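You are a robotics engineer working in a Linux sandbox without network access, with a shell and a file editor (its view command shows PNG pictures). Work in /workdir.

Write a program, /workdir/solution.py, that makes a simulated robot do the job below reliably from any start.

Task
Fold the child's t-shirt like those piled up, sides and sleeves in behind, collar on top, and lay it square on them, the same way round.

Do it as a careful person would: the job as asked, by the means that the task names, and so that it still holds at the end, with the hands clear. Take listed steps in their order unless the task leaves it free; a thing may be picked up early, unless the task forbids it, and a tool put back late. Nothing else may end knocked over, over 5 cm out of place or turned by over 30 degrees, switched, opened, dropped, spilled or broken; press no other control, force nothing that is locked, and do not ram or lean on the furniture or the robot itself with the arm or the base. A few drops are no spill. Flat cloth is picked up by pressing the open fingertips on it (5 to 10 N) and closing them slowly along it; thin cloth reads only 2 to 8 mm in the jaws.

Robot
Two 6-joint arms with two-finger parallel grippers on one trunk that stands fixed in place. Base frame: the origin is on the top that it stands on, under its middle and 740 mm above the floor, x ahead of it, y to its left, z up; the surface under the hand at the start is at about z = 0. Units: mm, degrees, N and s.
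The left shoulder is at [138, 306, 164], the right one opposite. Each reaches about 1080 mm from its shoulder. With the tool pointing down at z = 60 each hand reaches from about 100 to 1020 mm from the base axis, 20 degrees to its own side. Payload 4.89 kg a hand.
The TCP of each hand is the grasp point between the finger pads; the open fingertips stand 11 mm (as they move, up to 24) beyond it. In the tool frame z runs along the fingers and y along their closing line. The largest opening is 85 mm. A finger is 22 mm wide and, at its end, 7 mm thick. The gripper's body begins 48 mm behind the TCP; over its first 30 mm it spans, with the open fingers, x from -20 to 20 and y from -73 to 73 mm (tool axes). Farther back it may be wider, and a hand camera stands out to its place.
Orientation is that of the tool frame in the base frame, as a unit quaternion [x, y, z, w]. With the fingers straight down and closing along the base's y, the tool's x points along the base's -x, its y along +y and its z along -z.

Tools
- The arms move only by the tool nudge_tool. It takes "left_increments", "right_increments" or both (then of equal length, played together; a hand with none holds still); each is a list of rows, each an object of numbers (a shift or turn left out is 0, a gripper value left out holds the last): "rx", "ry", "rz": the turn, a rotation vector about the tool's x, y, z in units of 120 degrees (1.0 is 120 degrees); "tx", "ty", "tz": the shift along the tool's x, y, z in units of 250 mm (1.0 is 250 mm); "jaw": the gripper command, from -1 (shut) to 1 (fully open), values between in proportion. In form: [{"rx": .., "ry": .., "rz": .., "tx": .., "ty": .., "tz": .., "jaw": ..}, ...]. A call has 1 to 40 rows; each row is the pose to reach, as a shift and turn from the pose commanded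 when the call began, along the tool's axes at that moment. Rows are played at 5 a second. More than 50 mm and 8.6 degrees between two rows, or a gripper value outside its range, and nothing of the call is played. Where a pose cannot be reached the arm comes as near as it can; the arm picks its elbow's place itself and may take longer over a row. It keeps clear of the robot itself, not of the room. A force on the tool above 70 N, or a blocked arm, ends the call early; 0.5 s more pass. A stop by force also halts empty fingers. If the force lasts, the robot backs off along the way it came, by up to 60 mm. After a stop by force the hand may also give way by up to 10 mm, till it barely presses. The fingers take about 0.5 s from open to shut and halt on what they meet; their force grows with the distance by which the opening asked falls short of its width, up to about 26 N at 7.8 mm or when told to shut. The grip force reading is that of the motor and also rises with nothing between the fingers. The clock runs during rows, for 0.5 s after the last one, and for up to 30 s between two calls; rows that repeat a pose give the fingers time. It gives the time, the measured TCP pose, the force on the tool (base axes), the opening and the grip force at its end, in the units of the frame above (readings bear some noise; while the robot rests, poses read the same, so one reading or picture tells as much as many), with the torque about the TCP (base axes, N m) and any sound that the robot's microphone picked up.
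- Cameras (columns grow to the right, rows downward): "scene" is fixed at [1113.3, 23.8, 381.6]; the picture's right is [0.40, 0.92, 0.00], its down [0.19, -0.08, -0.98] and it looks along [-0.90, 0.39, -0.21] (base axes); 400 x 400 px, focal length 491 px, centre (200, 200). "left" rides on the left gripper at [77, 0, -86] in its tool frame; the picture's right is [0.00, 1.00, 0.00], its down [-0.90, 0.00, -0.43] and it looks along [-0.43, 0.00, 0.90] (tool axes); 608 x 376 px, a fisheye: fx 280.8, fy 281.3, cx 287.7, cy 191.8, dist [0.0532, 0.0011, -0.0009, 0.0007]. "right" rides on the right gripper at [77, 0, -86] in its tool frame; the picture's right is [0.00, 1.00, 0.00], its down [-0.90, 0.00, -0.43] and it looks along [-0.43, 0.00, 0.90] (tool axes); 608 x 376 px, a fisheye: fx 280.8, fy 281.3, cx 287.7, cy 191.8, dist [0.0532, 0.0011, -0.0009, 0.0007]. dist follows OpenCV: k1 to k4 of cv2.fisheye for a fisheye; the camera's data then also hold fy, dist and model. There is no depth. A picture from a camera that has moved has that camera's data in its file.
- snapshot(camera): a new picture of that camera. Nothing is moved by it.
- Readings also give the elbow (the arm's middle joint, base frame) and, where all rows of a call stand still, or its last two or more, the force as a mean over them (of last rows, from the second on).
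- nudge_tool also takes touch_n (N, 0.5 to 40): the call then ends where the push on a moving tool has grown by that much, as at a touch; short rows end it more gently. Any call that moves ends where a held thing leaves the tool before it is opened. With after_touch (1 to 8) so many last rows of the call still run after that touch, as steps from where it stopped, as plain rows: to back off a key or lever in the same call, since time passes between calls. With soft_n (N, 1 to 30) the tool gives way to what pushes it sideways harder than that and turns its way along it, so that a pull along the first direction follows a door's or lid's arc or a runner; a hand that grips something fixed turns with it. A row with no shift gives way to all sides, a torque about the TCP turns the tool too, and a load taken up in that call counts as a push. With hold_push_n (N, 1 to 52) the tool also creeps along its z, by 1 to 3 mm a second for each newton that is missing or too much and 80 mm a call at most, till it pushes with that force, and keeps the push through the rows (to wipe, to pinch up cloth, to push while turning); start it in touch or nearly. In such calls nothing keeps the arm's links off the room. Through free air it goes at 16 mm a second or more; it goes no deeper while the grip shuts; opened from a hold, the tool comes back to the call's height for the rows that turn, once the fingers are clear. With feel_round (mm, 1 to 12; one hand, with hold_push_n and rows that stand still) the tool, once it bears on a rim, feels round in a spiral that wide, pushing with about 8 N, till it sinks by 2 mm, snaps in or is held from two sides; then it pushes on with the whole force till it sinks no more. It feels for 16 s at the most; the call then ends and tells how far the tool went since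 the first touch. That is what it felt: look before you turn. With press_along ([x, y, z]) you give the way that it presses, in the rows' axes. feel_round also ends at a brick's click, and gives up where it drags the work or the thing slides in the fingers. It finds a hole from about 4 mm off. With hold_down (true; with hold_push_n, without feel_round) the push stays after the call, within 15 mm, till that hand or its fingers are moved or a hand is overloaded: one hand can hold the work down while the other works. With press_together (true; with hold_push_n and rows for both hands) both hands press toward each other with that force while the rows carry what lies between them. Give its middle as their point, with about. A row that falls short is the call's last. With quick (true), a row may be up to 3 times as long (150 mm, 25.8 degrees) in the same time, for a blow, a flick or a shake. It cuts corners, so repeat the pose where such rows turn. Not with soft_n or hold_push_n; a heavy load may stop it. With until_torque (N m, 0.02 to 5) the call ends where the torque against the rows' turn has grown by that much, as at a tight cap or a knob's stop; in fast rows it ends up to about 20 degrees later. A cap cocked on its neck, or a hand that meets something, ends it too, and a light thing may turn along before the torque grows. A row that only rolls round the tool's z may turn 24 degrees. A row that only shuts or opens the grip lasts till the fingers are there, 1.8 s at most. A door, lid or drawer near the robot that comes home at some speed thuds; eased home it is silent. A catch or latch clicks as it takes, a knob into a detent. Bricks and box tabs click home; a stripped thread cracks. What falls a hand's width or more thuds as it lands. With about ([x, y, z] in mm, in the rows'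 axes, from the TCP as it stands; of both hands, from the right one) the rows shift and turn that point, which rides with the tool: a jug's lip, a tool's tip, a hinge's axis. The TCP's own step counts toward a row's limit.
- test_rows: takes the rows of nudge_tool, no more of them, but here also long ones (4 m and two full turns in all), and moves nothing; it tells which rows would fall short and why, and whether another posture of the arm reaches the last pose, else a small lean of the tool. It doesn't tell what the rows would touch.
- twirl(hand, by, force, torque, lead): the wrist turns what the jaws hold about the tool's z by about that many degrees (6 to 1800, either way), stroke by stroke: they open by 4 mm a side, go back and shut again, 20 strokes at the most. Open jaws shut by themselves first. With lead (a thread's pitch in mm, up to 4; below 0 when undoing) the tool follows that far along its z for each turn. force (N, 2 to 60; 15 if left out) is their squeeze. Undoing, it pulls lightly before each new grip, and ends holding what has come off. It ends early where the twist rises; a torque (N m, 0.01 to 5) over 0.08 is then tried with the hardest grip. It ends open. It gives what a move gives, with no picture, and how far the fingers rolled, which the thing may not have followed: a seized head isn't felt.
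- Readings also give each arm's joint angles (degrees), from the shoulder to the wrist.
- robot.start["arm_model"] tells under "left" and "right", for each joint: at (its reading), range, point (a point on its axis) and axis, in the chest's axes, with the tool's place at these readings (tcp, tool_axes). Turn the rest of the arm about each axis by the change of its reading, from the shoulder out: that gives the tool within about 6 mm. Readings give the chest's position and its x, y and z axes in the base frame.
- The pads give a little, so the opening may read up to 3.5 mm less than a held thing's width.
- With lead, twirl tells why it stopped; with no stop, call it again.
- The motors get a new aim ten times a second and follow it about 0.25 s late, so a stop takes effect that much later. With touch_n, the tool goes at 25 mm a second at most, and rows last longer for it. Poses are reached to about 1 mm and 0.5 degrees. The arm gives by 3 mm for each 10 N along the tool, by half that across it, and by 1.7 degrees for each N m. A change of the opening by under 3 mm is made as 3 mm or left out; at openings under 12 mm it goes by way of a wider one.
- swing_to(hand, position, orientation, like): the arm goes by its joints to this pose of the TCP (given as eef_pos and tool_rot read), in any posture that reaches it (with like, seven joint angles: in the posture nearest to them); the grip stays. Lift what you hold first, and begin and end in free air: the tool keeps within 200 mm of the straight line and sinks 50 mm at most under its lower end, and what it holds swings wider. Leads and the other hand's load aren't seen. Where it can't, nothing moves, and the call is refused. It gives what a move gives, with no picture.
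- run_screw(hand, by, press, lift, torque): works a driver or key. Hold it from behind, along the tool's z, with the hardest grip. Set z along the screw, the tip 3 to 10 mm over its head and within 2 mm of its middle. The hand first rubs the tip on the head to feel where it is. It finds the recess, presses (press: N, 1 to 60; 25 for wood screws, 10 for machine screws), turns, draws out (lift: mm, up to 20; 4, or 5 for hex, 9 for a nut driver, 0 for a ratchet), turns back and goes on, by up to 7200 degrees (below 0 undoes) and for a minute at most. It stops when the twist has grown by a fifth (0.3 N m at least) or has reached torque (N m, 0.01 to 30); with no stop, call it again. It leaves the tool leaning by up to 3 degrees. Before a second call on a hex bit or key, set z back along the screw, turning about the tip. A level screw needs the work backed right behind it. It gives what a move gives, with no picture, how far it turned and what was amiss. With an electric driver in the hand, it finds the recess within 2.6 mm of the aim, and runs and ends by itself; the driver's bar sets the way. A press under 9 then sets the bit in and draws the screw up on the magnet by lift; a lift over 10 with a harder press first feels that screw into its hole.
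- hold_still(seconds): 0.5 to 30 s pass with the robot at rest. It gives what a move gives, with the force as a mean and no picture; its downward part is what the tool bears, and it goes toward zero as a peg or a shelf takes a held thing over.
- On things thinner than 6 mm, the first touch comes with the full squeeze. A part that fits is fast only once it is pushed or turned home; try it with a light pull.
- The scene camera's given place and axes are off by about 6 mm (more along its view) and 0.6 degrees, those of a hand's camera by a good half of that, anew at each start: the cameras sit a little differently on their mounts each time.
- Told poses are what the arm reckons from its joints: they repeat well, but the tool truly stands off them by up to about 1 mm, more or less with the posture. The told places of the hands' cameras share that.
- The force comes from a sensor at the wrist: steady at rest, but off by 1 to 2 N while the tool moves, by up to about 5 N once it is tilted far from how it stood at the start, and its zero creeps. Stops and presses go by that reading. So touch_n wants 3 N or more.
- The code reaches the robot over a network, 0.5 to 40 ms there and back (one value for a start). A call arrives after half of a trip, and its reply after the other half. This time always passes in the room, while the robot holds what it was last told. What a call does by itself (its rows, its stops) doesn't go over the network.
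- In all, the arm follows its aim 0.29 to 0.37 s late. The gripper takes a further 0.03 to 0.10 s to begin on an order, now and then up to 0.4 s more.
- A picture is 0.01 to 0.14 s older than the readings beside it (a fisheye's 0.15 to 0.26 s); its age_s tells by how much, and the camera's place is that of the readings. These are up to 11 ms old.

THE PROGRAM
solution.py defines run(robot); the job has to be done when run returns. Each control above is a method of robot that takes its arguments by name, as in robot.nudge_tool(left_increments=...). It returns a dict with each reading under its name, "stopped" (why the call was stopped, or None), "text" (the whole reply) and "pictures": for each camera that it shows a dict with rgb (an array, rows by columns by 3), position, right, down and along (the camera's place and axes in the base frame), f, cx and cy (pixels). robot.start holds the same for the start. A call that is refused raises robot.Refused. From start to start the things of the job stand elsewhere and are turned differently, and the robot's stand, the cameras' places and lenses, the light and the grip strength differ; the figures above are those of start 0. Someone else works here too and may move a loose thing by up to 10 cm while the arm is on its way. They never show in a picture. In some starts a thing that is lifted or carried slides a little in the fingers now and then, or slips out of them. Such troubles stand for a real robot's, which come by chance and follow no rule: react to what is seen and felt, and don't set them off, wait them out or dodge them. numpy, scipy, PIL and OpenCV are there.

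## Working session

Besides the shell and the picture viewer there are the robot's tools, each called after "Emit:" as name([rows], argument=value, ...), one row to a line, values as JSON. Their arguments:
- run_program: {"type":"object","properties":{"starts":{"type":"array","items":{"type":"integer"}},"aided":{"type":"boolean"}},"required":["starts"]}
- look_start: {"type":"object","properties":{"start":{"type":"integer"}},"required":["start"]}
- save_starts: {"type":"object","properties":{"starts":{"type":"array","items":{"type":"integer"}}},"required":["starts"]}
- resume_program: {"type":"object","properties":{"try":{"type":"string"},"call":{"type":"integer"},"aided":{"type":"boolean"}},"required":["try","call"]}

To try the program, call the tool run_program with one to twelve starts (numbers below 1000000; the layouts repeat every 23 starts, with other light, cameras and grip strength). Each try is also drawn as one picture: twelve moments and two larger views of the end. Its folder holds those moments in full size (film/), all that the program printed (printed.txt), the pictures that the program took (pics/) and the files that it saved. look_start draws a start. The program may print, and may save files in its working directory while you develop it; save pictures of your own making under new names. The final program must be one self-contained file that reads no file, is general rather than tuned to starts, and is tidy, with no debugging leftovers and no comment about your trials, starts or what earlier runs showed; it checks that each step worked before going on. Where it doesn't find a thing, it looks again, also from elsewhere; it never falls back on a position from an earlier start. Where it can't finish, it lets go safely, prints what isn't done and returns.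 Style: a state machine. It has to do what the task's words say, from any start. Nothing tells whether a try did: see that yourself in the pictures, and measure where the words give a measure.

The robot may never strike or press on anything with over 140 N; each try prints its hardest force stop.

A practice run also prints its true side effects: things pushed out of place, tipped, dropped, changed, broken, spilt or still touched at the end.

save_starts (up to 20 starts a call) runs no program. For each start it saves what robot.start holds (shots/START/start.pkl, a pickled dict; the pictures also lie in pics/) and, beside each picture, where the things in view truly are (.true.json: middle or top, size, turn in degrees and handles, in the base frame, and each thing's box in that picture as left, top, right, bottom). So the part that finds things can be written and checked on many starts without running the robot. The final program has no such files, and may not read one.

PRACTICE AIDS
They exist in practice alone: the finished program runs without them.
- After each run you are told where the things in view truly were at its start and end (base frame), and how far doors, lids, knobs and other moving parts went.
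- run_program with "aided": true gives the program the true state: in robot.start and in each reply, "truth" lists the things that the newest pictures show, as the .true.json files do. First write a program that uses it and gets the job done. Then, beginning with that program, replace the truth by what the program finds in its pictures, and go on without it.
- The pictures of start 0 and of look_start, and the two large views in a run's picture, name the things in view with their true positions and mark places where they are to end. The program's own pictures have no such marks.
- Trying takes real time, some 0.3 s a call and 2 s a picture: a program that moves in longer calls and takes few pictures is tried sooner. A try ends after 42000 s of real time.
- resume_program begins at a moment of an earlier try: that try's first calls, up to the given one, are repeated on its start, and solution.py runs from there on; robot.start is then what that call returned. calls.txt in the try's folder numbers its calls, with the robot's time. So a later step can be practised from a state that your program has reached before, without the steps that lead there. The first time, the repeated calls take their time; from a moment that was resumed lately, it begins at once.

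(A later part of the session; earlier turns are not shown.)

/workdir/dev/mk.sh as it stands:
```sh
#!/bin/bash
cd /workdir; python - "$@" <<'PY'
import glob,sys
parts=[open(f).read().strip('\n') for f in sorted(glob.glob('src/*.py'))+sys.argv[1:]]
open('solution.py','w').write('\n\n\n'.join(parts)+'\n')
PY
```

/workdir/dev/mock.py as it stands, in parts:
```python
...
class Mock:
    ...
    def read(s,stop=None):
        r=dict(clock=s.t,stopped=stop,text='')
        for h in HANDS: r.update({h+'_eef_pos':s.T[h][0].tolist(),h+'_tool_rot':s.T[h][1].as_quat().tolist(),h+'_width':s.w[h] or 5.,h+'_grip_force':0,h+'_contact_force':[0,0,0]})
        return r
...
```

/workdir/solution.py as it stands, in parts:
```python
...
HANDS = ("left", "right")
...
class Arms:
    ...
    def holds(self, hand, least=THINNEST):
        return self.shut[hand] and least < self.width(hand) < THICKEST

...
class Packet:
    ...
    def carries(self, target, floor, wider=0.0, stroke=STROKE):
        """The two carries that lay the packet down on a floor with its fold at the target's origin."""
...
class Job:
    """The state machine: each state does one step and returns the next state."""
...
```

View /workdir/view/a.png

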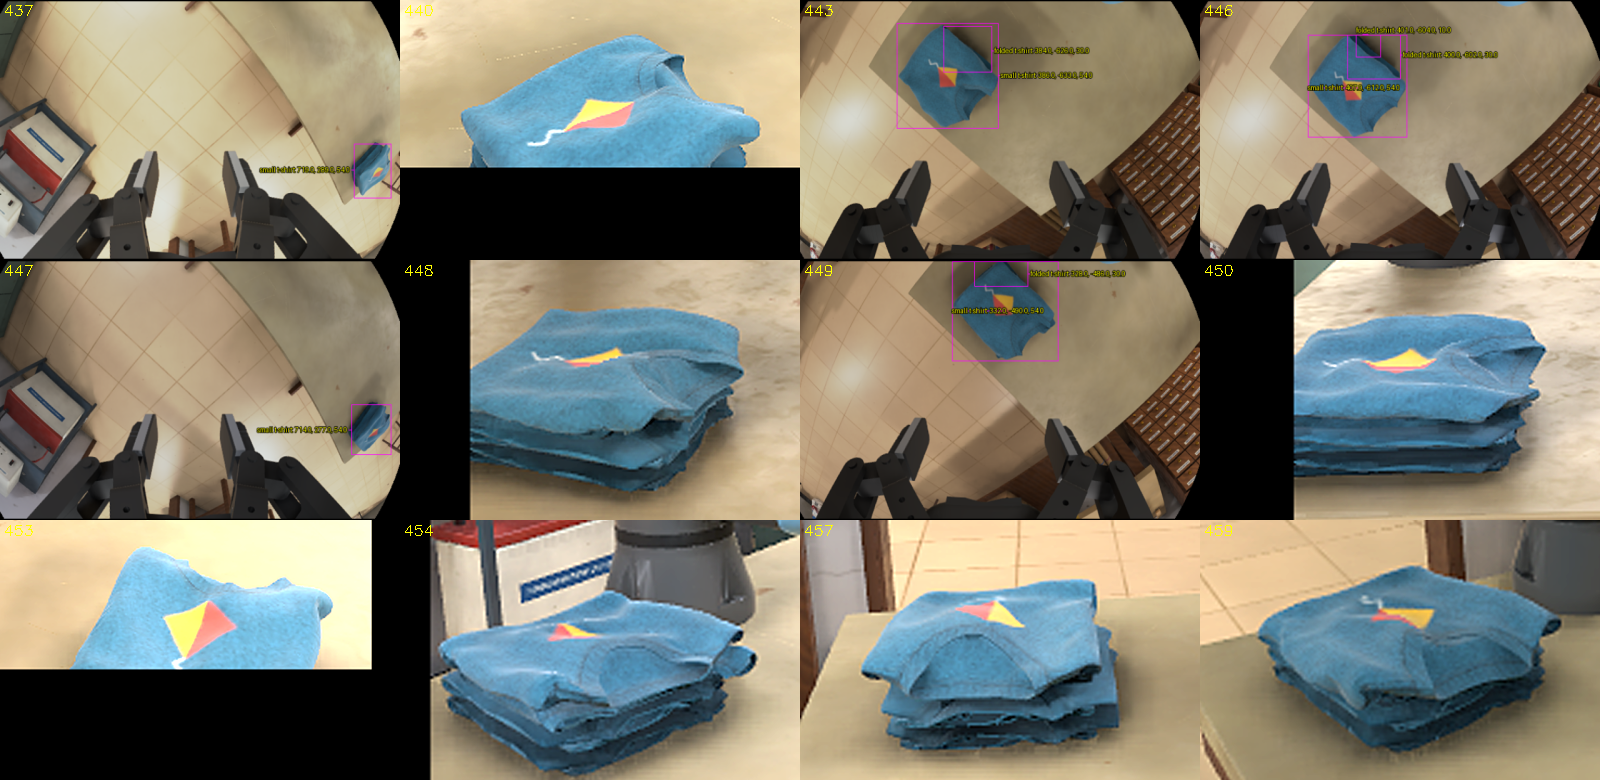

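Emit:
run_program(starts=[461,462,464,465,467,468,473,474,475,478,479,481])

```text
start 461: the program ran to its end; ended at 221 s after 118 calls; force stops 0; side effects: none; picture: runs/028_start461/film.png
truly, at the start (base frame, mm): small t-shirt middle [481.0, 508.0, 32.0], its own corners (two of the hem, then the upper outer ends) [[581.0, 496.0, 6.0], [505.0, 543.0, 2.0], [443.0, 602.0, 3.0], [476.0, 407.0, 1.0]], the middle of its top edge [375.0, 514.0, 9.0], 23% lying open
truly, at the end (base frame, mm): small t-shirt middle [678.0, 324.0, 54.0], its own corners (two of the hem, then the upper outer ends) [[590.0, 334.0, 50.0], [628.0, 394.0, 46.0], [611.0, 362.0, 51.0], [657.0, 379.0, 61.0]], the middle of its top edge [593.0, 372.0, 42.0], 28% lying open
done: the shirt lies folded on the pile

start 462: the program ran to its end; ended at 204 s after 111 calls; force stops 0; side effects: none; picture: runs/028_start462/film.png
truly, at the start (base frame, mm): small t-shirt middle [529.0, 561.0, 32.0], its own corners (two of the hem, then the upper outer ends) [[616.0, 509.0, 6.0], [566.0, 583.0, 2.0], [534.0, 663.0, 3.0], [483.0, 472.0, 1.0]], the middle of its top edge [436.0, 611.0, 9.0], 23% lying open; folded t-shirt middle [688.0, 343.0, 30.0], turned 53.0 degrees; folded t-shirt middle [687.0, 338.0, 10.0], turned 52.0 degrees
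truly, at the end (base frame, mm): small t-shirt middle [688.0, 347.0, 53.0], its own corners (two of the hem, then the upper outer ends) [[592.0, 372.0, 48.0], [621.0, 413.0, 51.0], [644.0, 354.0, 47.0], [657.0, 385.0, 61.0]], the middle of its top edge [627.0, 412.0, 53.0], 27% lying open
done: the shirt lies folded on the pile

start 464: the program ran to its end; ended at 205 s after 111 calls; force stops 0; side effects: none; picture: runs/028_start464/film.png
truly, at the start (base frame, mm): small t-shirt middle [485.0, 547.0, 32.0], its own corners (two of the hem, then the upper outer ends) [[577.0, 504.0, 6.0], [519.0, 572.0, 2.0], [479.0, 648.0, 3.0], [448.0, 453.0, 1.0]], the middle of its top edge [386.0, 586.0, 9.0], 23% lying open
truly, at the end (base frame, mm): small t-shirt middle [723.0, 303.0, 53.0], its own corners (two of the hem, then the upper outer ends) [[650.0, 342.0, 57.0], [709.0, 385.0, 58.0], [683.0, 333.0, 45.0], [726.0, 345.0, 57.0]], the middle of its top edge [656.0, 375.0, 43.0], 29% lying open
done: the shirt lies folded on the pile

start 465: the program ran to its end; ended at 219 s after 111 calls; force stops 0; side effects: none; picture: runs/028_start465/film.png
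truly, at the start (base frame, mm): small t-shirt middle [522.0, -255.0, 32.0], its own corners (two of the hem, then the upper outer ends) [[447.0, -323.0, 6.0], [532.0, -296.0, 2.0], [618.0, -290.0, 3.0], [450.0, -184.0, 1.0]], the middle of its top edge [597.0, -180.0, 9.0], 23% lying open; folded t-shirt middle [330.0, -500.0, 30.0], turned -48.0 degrees; folded t-shirt middle [326.0, -500.0, 10.0], turned -49.0 degrees
truly, at the end (base frame, mm): small t-shirt middle [323.0, -513.0, 53.0], its own corners (two of the hem, then the upper outer ends) [[341.0, -439.0, 50.0], [399.0, -493.0, 49.0], [354.0, -483.0, 50.0], [372.0, -493.0, 57.0]], the middle of its top edge [409.0, -453.0, 42.0], 30% lying open; folded t-shirt middle [330.0, -500.0, 30.0], turned -48.0 degrees; folded t-shirt middle [326.0, -500.0, 10.0], turned -49.0 degrees
done: the shirt lies folded on the pile

start 467: the program ran to its end; ended at 222 s after 118 calls; force stops 0; side effects: none; picture: runs/028_start467/film.png
truly, at the start (base frame, mm): small t-shirt middle [477.0, 497.0, 32.0], its own corners (two of the hem, then the upper outer ends) [[574.0, 468.0, 6.0], [507.0, 527.0, 2.0], [457.0, 596.0, 3.0], [454.0, 399.0, 1.0]], the middle of its top edge [374.0, 522.0, 9.0], 23% lying open; folded t-shirt middle [701.0, 312.0, 30.0], turned 37.0 degrees; folded t-shirt middle [702.0, 307.0, 10.0], turned 36.0 degrees
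truly, at the end (base frame, mm): small t-shirt middle [704.0, 305.0, 53.0], its own corners (two of the hem, then the upper outer ends) [[645.0, 331.0, 52.0], [704.0, 389.0, 46.0], [681.0, 381.0, 42.0], [697.0, 359.0, 56.0]], the middle of its top edge [630.0, 380.0, 36.0], 30% lying open
done: the shirt lies folded on the pile

start 468: the program ran to its end; ended at 215 s after 112 calls; force stops 0; side effects: none; picture: runs/028_start468/film.png
truly, at the start (base frame, mm): small t-shirt middle [497.0, 547.0, 32.0], its own corners (two of the hem, then the upper outer ends) [[591.0, 509.0, 6.0], [531.0, 574.0, 2.0], [487.0, 648.0, 3.0], [466.0, 451.0, 1.0]], the middle of its top edge [397.0, 581.0, 9.0], 23% lying open; folded t-shirt middle [663.0, 336.0, 30.0], turned 47.0 degrees; folded t-shirt middle [663.0, 332.0, 10.0], turned 46.0 degrees
truly, at the end (base frame, mm): small t-shirt middle [673.0, 329.0, 54.0], its own corners (two of the hem, then the upper outer ends) [[606.0, 345.0, 50.0], [648.0, 391.0, 48.0], [625.0, 349.0, 52.0], [656.0, 387.0, 63.0]], the middle of its top edge [604.0, 400.0, 42.0], 29% lying open
done: the shirt lies folded on the pile

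start 473: the program ran to its end; ended at 304 s after 115 calls; force stops 0; side effects: none; picture: runs/028_start473/film.png
truly, at the start (base frame, mm): small t-shirt middle [208.0, 184.0, 32.0], its own corners (two of the hem, then the upper outer ends) [[298.0, 136.0, 6.0], [244.0, 207.0, 2.0], [208.0, 285.0, 3.0], [166.0, 92.0, 1.0]], the middle of its top edge [112.0, 229.0, 9.0], 23% lying open; folded t-shirt middle [420.0, 58.0, 30.0], turned 47.0 degrees; folded t-shirt middle [420.0, 55.0, 10.0], turned 46.0 degrees
truly, at the end (base frame, mm): small t-shirt middle [423.0, 49.0, 52.0], its own corners (two of the hem, then the upper outer ends) [[326.0, 72.0, 46.0], [392.0, 117.0, 57.0], [377.0, 82.0, 47.0], [393.0, 85.0, 57.0]], the middle of its top edge [358.0, 113.0, 42.0], 29% lying open
done: the shirt lies folded on the pile

start 474: the program ran to its end; ended at 218 s after 119 calls; force stops 0; side effects: none; picture: runs/028_start474/film.png
truly, at the start (base frame, mm): small t-shirt middle [482.0, 544.0, 32.0], its own corners (two of the hem, then the upper outer ends) [[579.0, 516.0, 6.0], [512.0, 574.0, 2.0], [461.0, 644.0, 3.0], [460.0, 446.0, 1.0]], the middle of its top edge [379.0, 568.0, 10.0], 23% lying open; folded t-shirt middle [661.0, 321.0, 30.0], turned 36.0 degrees; folded t-shirt middle [663.0, 317.0, 10.0], turned 34.0 degrees
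truly, at the end (base frame, mm): small t-shirt middle [660.0, 320.0, 54.0], its own corners (two of the hem, then the upper outer ends) [[586.0, 353.0, 50.0], [658.0, 404.0, 50.0], [620.0, 374.0, 44.0], [630.0, 377.0, 54.0]], the middle of its top edge [604.0, 405.0, 39.0], 30% lying open
done: the shirt lies folded on the pile

start 475: the program ran to its end; ended at 230 s after 111 calls; force stops 0; side effects: none; picture: runs/028_start475/film.png
truly, at the start (base frame, mm): small t-shirt middle [618.0, -416.0, 32.0], its own corners (two of the hem, then the upper outer ends) [[556.0, -496.0, 6.0], [635.0, -455.0, 2.0], [718.0, -432.0, 3.0], [534.0, -360.0, 1.0]], the middle of its top edge [677.0, -328.0, 9.0], 23% lying open; folded t-shirt middle [392.0, -604.0, 30.0], turned -61.0 degrees; folded t-shirt middle [387.0, -606.0, 10.0], turned -63.0 degrees
truly, at the end (base frame, mm): small t-shirt middle [382.0, -615.0, 56.0], its own corners (two of the hem, then the upper outer ends) [[408.0, -580.0, 65.0], [460.0, -606.0, 50.0], [420.0, -578.0, 49.0], [431.0, -584.0, 58.0]], the middle of its top edge [476.0, -578.0, 42.0], 29% lying open; folded t-shirt middle [392.0, -604.0, 30.0], turned -61.0 degrees; folded t-shirt middle [387.0, -606.0, 10.0], turned -63.0 degrees
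done: the shirt lies folded on the pile

start 478: the program ran to its end; ended at 233 s after 112 calls; force stops 0; side effects: none; picture: runs/028_start478/film.png
truly, at the start (base frame, mm): small t-shirt middle [535.0, -257.0, 32.0], its own corners (two of the hem, then the upper outer ends) [[457.0, -321.0, 6.0], [544.0, -299.0, 2.0], [629.0, -296.0, 3.0], [467.0, -183.0, 1.0]], the middle of its top edge [613.0, -185.0, 9.0], 23% lying open; folded t-shirt middle [294.0, -487.0, 30.0], turned -42.0 degrees; folded t-shirt middle [290.0, -487.0, 10.0], turned -43.0 degrees
truly, at the end (base frame, mm): small t-shirt middle [286.0, -487.0, 54.0], its own corners (two of the hem, then the upper outer ends) [[287.0, -386.0, 47.0], [358.0, -455.0, 48.0], [303.0, -445.0, 47.0], [330.0, -444.0, 47.0]], the middle of its top edge [353.0, -413.0, 42.0], 29% lying open; folded t-shirt middle [294.0, -487.0, 30.0], turned -42.0 degrees; folded t-shirt middle [290.0, -487.0, 10.0], turned -43.0 degrees
done: the shirt lies folded on the pile

start 479: the program ran to its end; ended at 247 s after 119 calls; force stops 0; side effects: none; picture: runs/028_start479/film.png
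truly, at the start (base frame, mm): small t-shirt middle [528.0, -250.0, 32.0], its own corners (two of the hem, then the upper outer ends) [[479.0, -338.0, 6.0], [551.0, -286.0, 2.0], [630.0, -252.0, 3.0], [437.0, -206.0, 1.0]], the middle of its top edge [575.0, -155.0, 9.0], 23% lying open; folded t-shirt middle [312.0, -486.0, 30.0], turned -34.0 degrees; folded t-shirt middle [306.0, -485.0, 10.0], turned -36.0 degrees
truly, at the end (base frame, mm): small t-shirt middle [313.0, -485.0, 54.0], its own corners (two of the hem, then the upper outer ends) [[334.0, -387.0, 46.0], [408.0, -443.0, 47.0], [351.0, -446.0, 58.0], [336.0, -449.0, 47.0]], the middle of its top edge [363.0, -405.0, 42.0], 28% lying open; folded t-shirt middle [312.0, -486.0, 30.0], turned -34.0 degrees; folded t-shirt middle [306.0, -485.0, 10.0], turned -36.0 degrees
done: the shirt lies folded on the pile

start 481: the program ran to its end; ended at 225 s after 111 calls; force stops 0; side effects: none; picture: runs/028_start481/film.png
truly, at the start (base frame, mm): small t-shirt middle [601.0, -324.0, 32.0], its own corners (two of the hem, then the upper outer ends) [[557.0, -415.0, 6.0], [626.0, -359.0, 2.0], [703.0, -320.0, 3.0], [508.0, -286.0, 1.0]], the middle of its top edge [642.0, -226.0, 9.0], 23% lying open; folded t-shirt middle [388.0, -528.0, 30.0], turned -29.0 degrees; folded t-shirt middle [382.0, -528.0, 10.0], turned -30.0 degrees
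truly, at the end (base frame, mm): small t-shirt middle [385.0, -535.0, 52.0], its own corners (two of the hem, then the upper outer ends) [[390.0, -472.0, 50.0], [466.0, -505.0, 51.0], [421.0, -475.0, 44.0], [431.0, -494.0, 56.0]], the middle of its top edge [438.0, -444.0, 41.0], 31% lying open; folded t-shirt middle [388.0, -528.0, 30.0], turned -29.0 degrees; folded t-shirt middle [382.0, -528.0, 10.0], turned -30.0 degrees
done: the shirt lies folded on the pile
```

```bash
cd /workdir/dev; rm -f ../view/a.png; OMP_NUM_THREADS=1 python fin3.py 028 461 462 464 465 467 468 473 474 475 478 479 481
```

```text
461 pile [673. 320.] 146 pats 2 beyond (l,b,r,t) [1, 5, -2, 5] size [181. 211.] base 154 kite -1 exc 3 lack 7 turn 1
462 pile [682. 347.] 143 pats 1 beyond (l,b,r,t) [3, -3, 5, -2] size [190. 196.] base 161 kite 9 exc 12 lack 8 turn -2
464 pile [717. 305.] 128 pats 1 beyond (l,b,r,t) [4, -2, 0, 1] size [185. 200.] base 166 kite -6 exc 5 lack 5 turn 1
465 pile [ 329. -501.] 41 pats 1 beyond (l,b,r,t) [-2, 10, 8, 1] size [188. 212.] base 164 kite 6 exc 5 lack 7 turn -0
467 pile [704. 309.] 127 pats 2 beyond (l,b,r,t) [15, 12, -2, 4] size [195. 217.] base 158 kite -7 exc 6 lack 10 turn 3
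468 pile [663. 339.] 137 pats 1 beyond (l,b,r,t) [-2, 7, -1, -6] size [179. 202.] base 156 kite -1 exc 6 lack 5 turn -1
473 pile [421.  56.] 137 pats 1 beyond (l,b,r,t) [7, 4, 2, -1] size [191. 205.] base 165 kite -1 exc 4 lack 8 turn 3
474 pile [663. 321.] 125 pats 2 beyond (l,b,r,t) [6, 0, 2, 5] size [190. 207.] base 166 kite -2 exc 4 lack 9 turn 0
475 pile [ 392. -608.] 29 pats 1 beyond (l,b,r,t) [0, 5, 0, -5] size [182. 201.] base 160 kite 8 exc 5 lack 7 turn -1
478 pile [ 294. -491.] 47 pats 1 beyond (l,b,r,t) [4, 4, -6, 4] size [180. 209.] base 162 kite 2 exc 4 lack 7 turn 1
479 pile [ 314. -489.] 55 pats 2 beyond (l,b,r,t) [-1, -1, 11, 5] size [192. 205.] base 162 kite -9 exc 6 lack 10 turn -1
481 pile [ 387. -535.] 61 pats 1 beyond (l,b,r,t) [-4, 5, 9, 2] size [187. 207.] base 158 kite -4 exc 6 lack 10 turn -2
```

View /workdir/view/a.png

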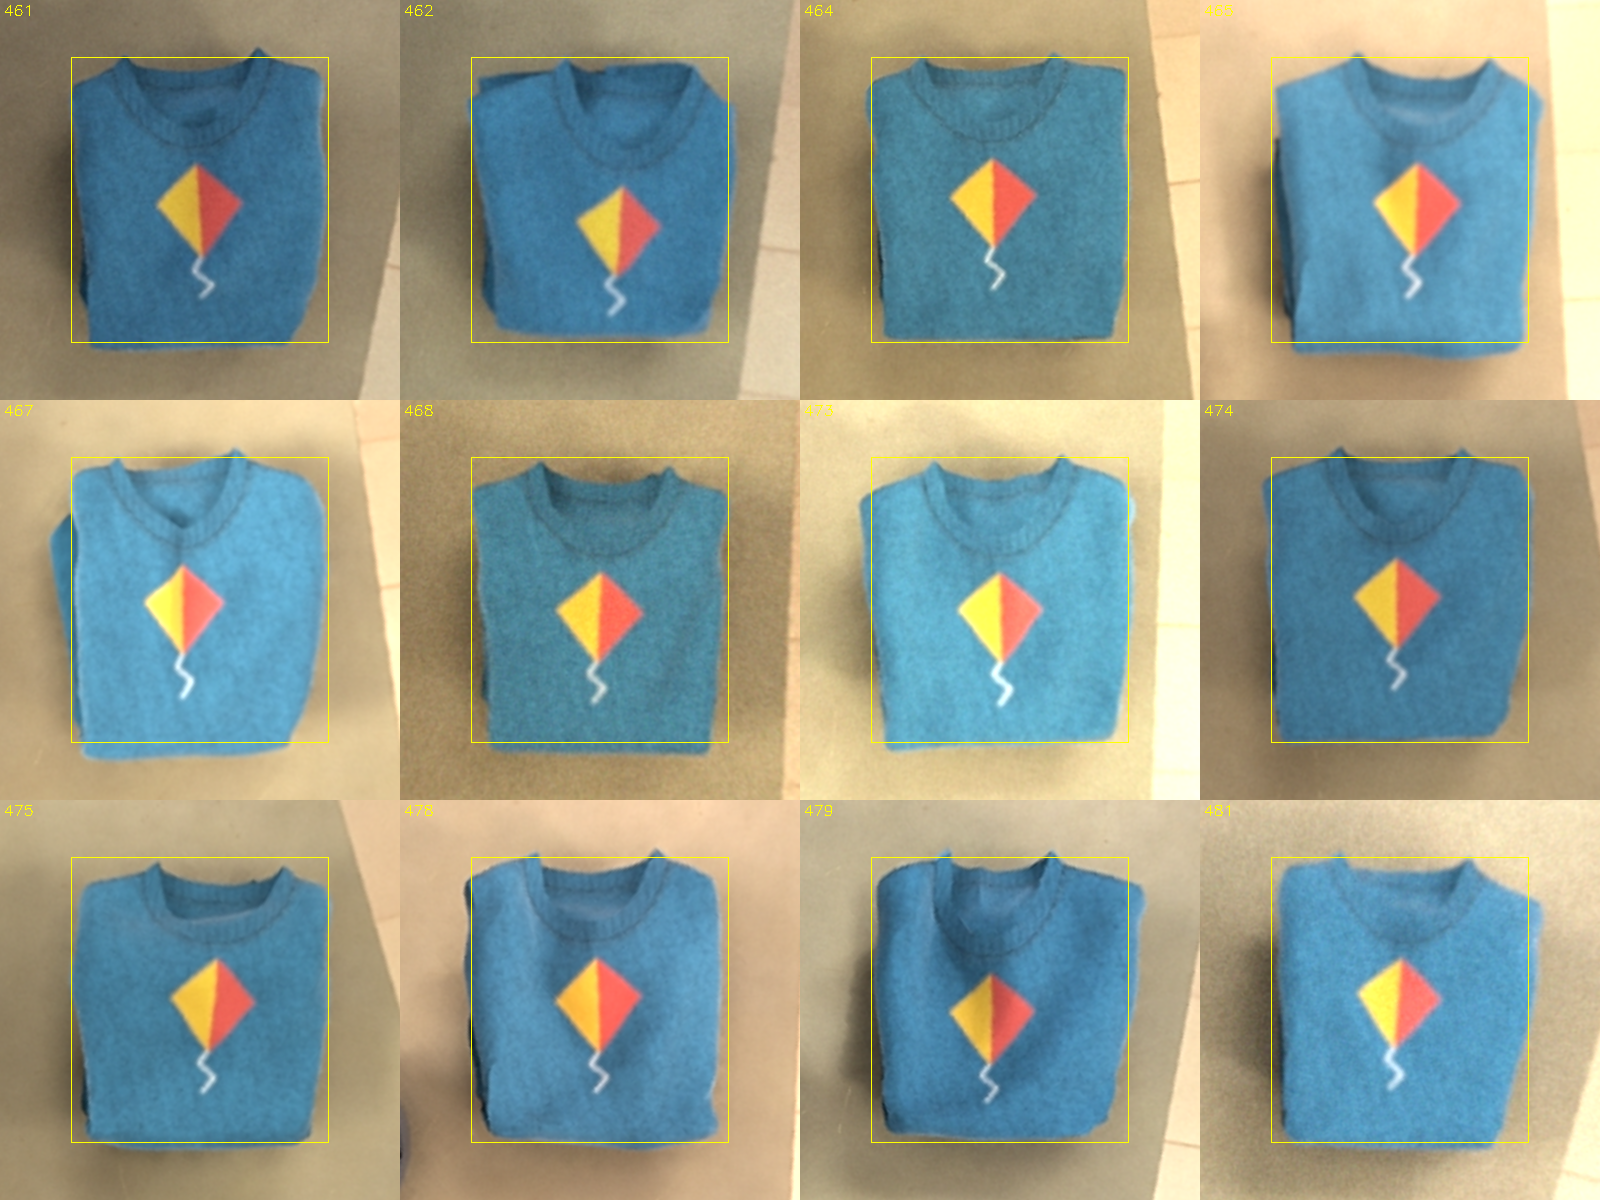

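```bash
cd /workdir/dev; rm -f ../view/a.png; OMP_NUM_THREADS=1 python t43.py 028 461 462 467 474 479
```

```text
(no output)
```

View /workdir/view/a.png

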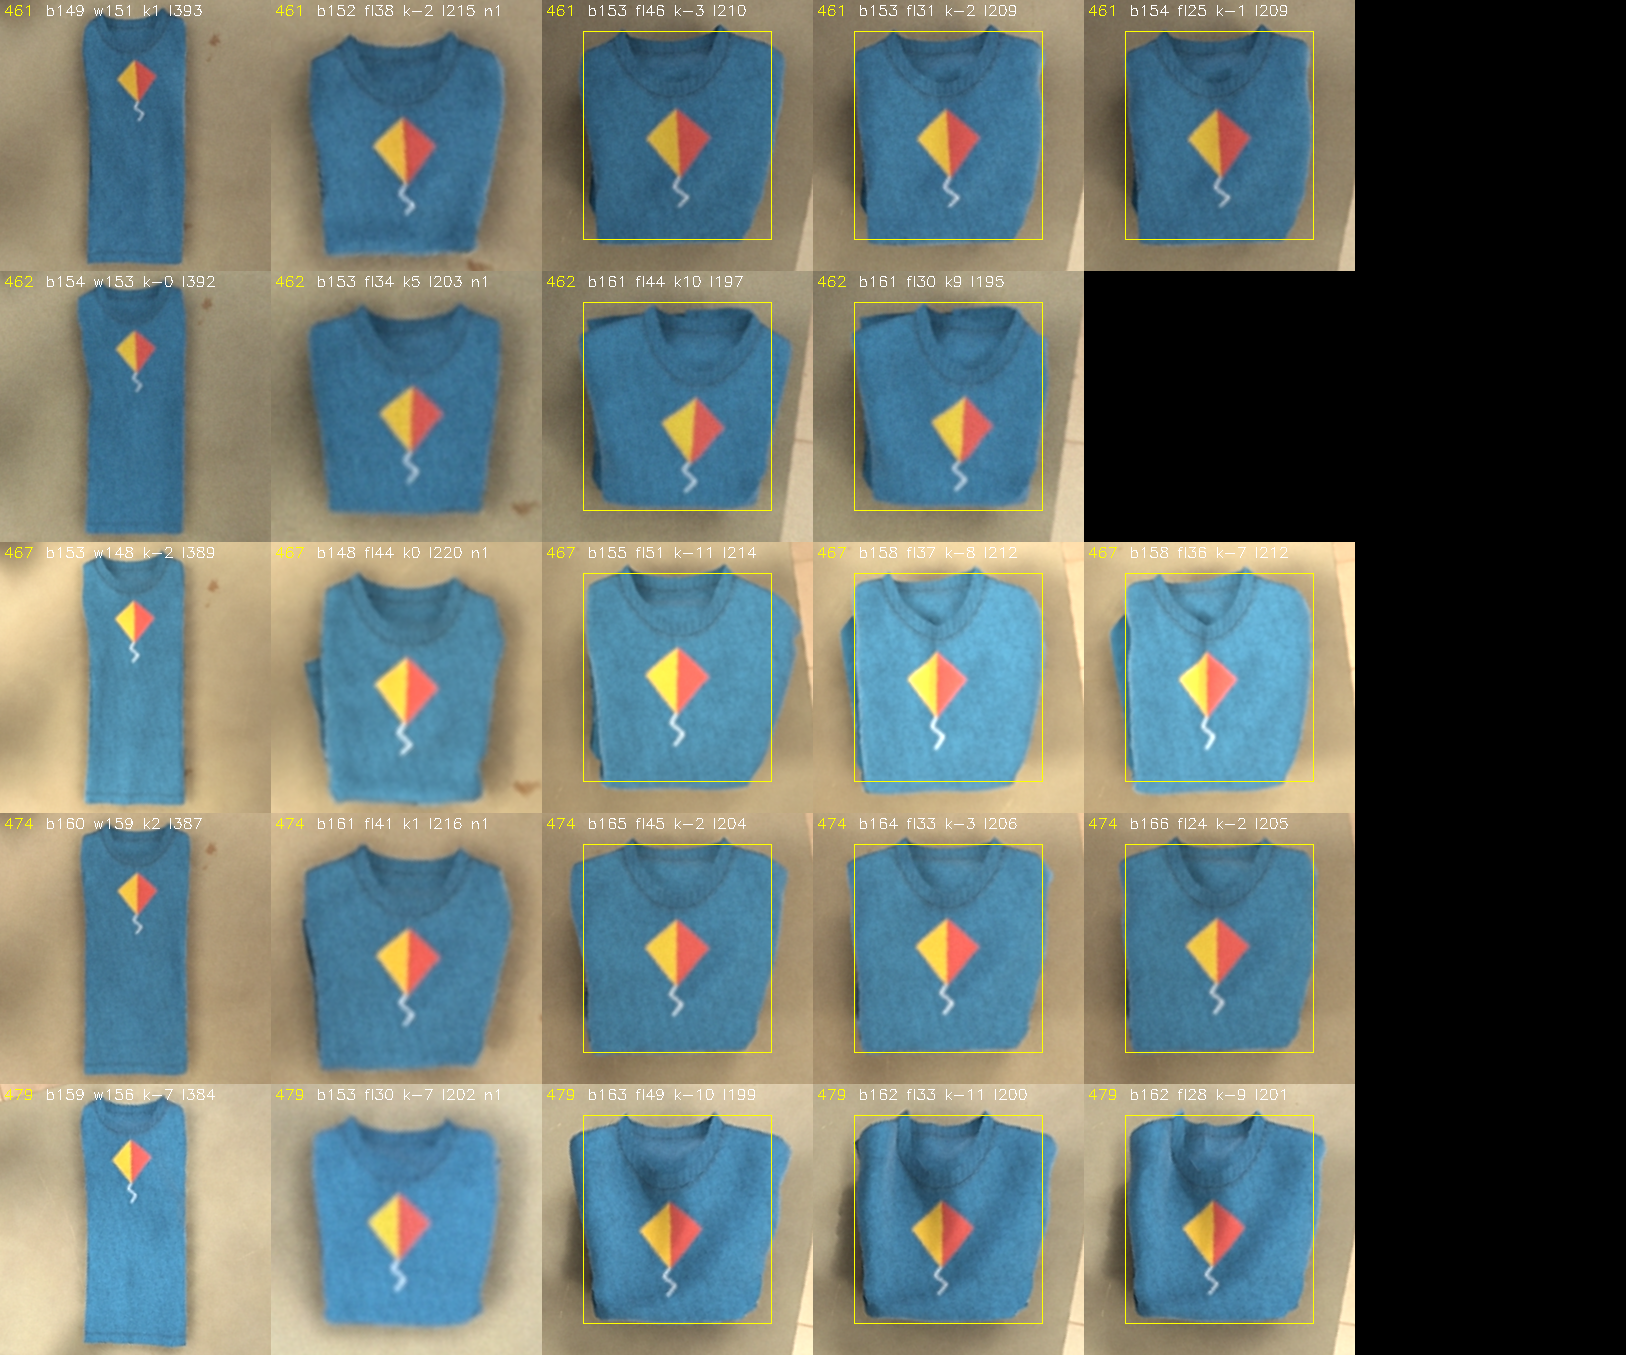

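```bash
cd /workdir; cat > dev/b8.py <<'EOF'
import traceback


class Faulty:
    """Test wrapper: lets the cloth fall out of one hand in the middle of some carries."""

    def __init__(self, robot):
        self.r, self.start, self.Refused = robot, robot.start, robot.Refused
        self.rng = np.random.default_rng(int(robot.start["pictures"]["scene"]["f"] * 10))
        self.todo = list(self.rng.permutation(["draw_out", "spread_by_hem", "tuck_side", "fold_in_half"])[:2]) + ["stack"]
        self.job, self.last = None, robot.start

    def __getattr__(self, name):
        return getattr(self.r, name)

    def nudge_tool(self, **k):
        J = self.job; name = J.state.__name__
        held = [h for h in HANDS if J.hands.holds(h) and h + "_increments" in k and "jaw" not in k[h + "_increments"][0]]
        if name in self.todo and held and "touch_n" not in k:
            self.todo.remove(name)
            n = len(k[held[0] + "_increments"]); cut = min(max(1, int(n * self.rng.uniform(0.5, 1.0))), 30)
            hand = held[self.rng.integers(len(held))]
            for key in list(k):
                rows = k[key][:cut]
                extra = [dict(rows[-1]) for _ in range(9)]
                if key.startswith(hand):
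                    for row, jaw in zip(extra, [0.2] * 5 + [-1] * 4): row["jaw"] = jaw
                k[key] = rows + extra
            self.last = dict(self.r.nudge_tool(**k), stopped="a held thing left the tool")
            print("[slip %s %s row %d/%d at %s t=%.0f]" % (name, hand, cut, n, np.round(self.last[hand + "_eef_pos"]), self.last["clock"]))
            return self.last
        self.last = self.r.nudge_tool(**k)
        return self.last


def run(robot):
    robot = Faulty(robot); J = robot.job = Job(robot); trail = []
    def traced(name):
        f = getattr(Job, name)
        @functools.wraps(f)
        def g(self):
            trail.append(name.replace("spread_by_", "")); return f(self)
        setattr(Job, name, g)
    for name in ("survey draw_out spread_by_ends spread_by_corner spread_by_cuffs spread_by_hem unroll_hem tuck_side "
                 "tuck_again fold_in_half turn_packet stack check pat_square lift_off recover").split():
        traced(name)
    try: J.run()
    except Exception: print(traceback.format_exc()[-900:])
    print(" ".join(trail))
EOF
dev/mk.sh dev/b8.py; python -c "import ast;ast.parse(open('solution.py').read())"; tail -5 solution.py
```

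```text
                 "tuck_again fold_in_half turn_packet stack check pat_square lift_off recover").split():
        traced(name)
    try: J.run()
    except Exception: print(traceback.format_exc()[-900:])
    print(" ".join(trail))
```

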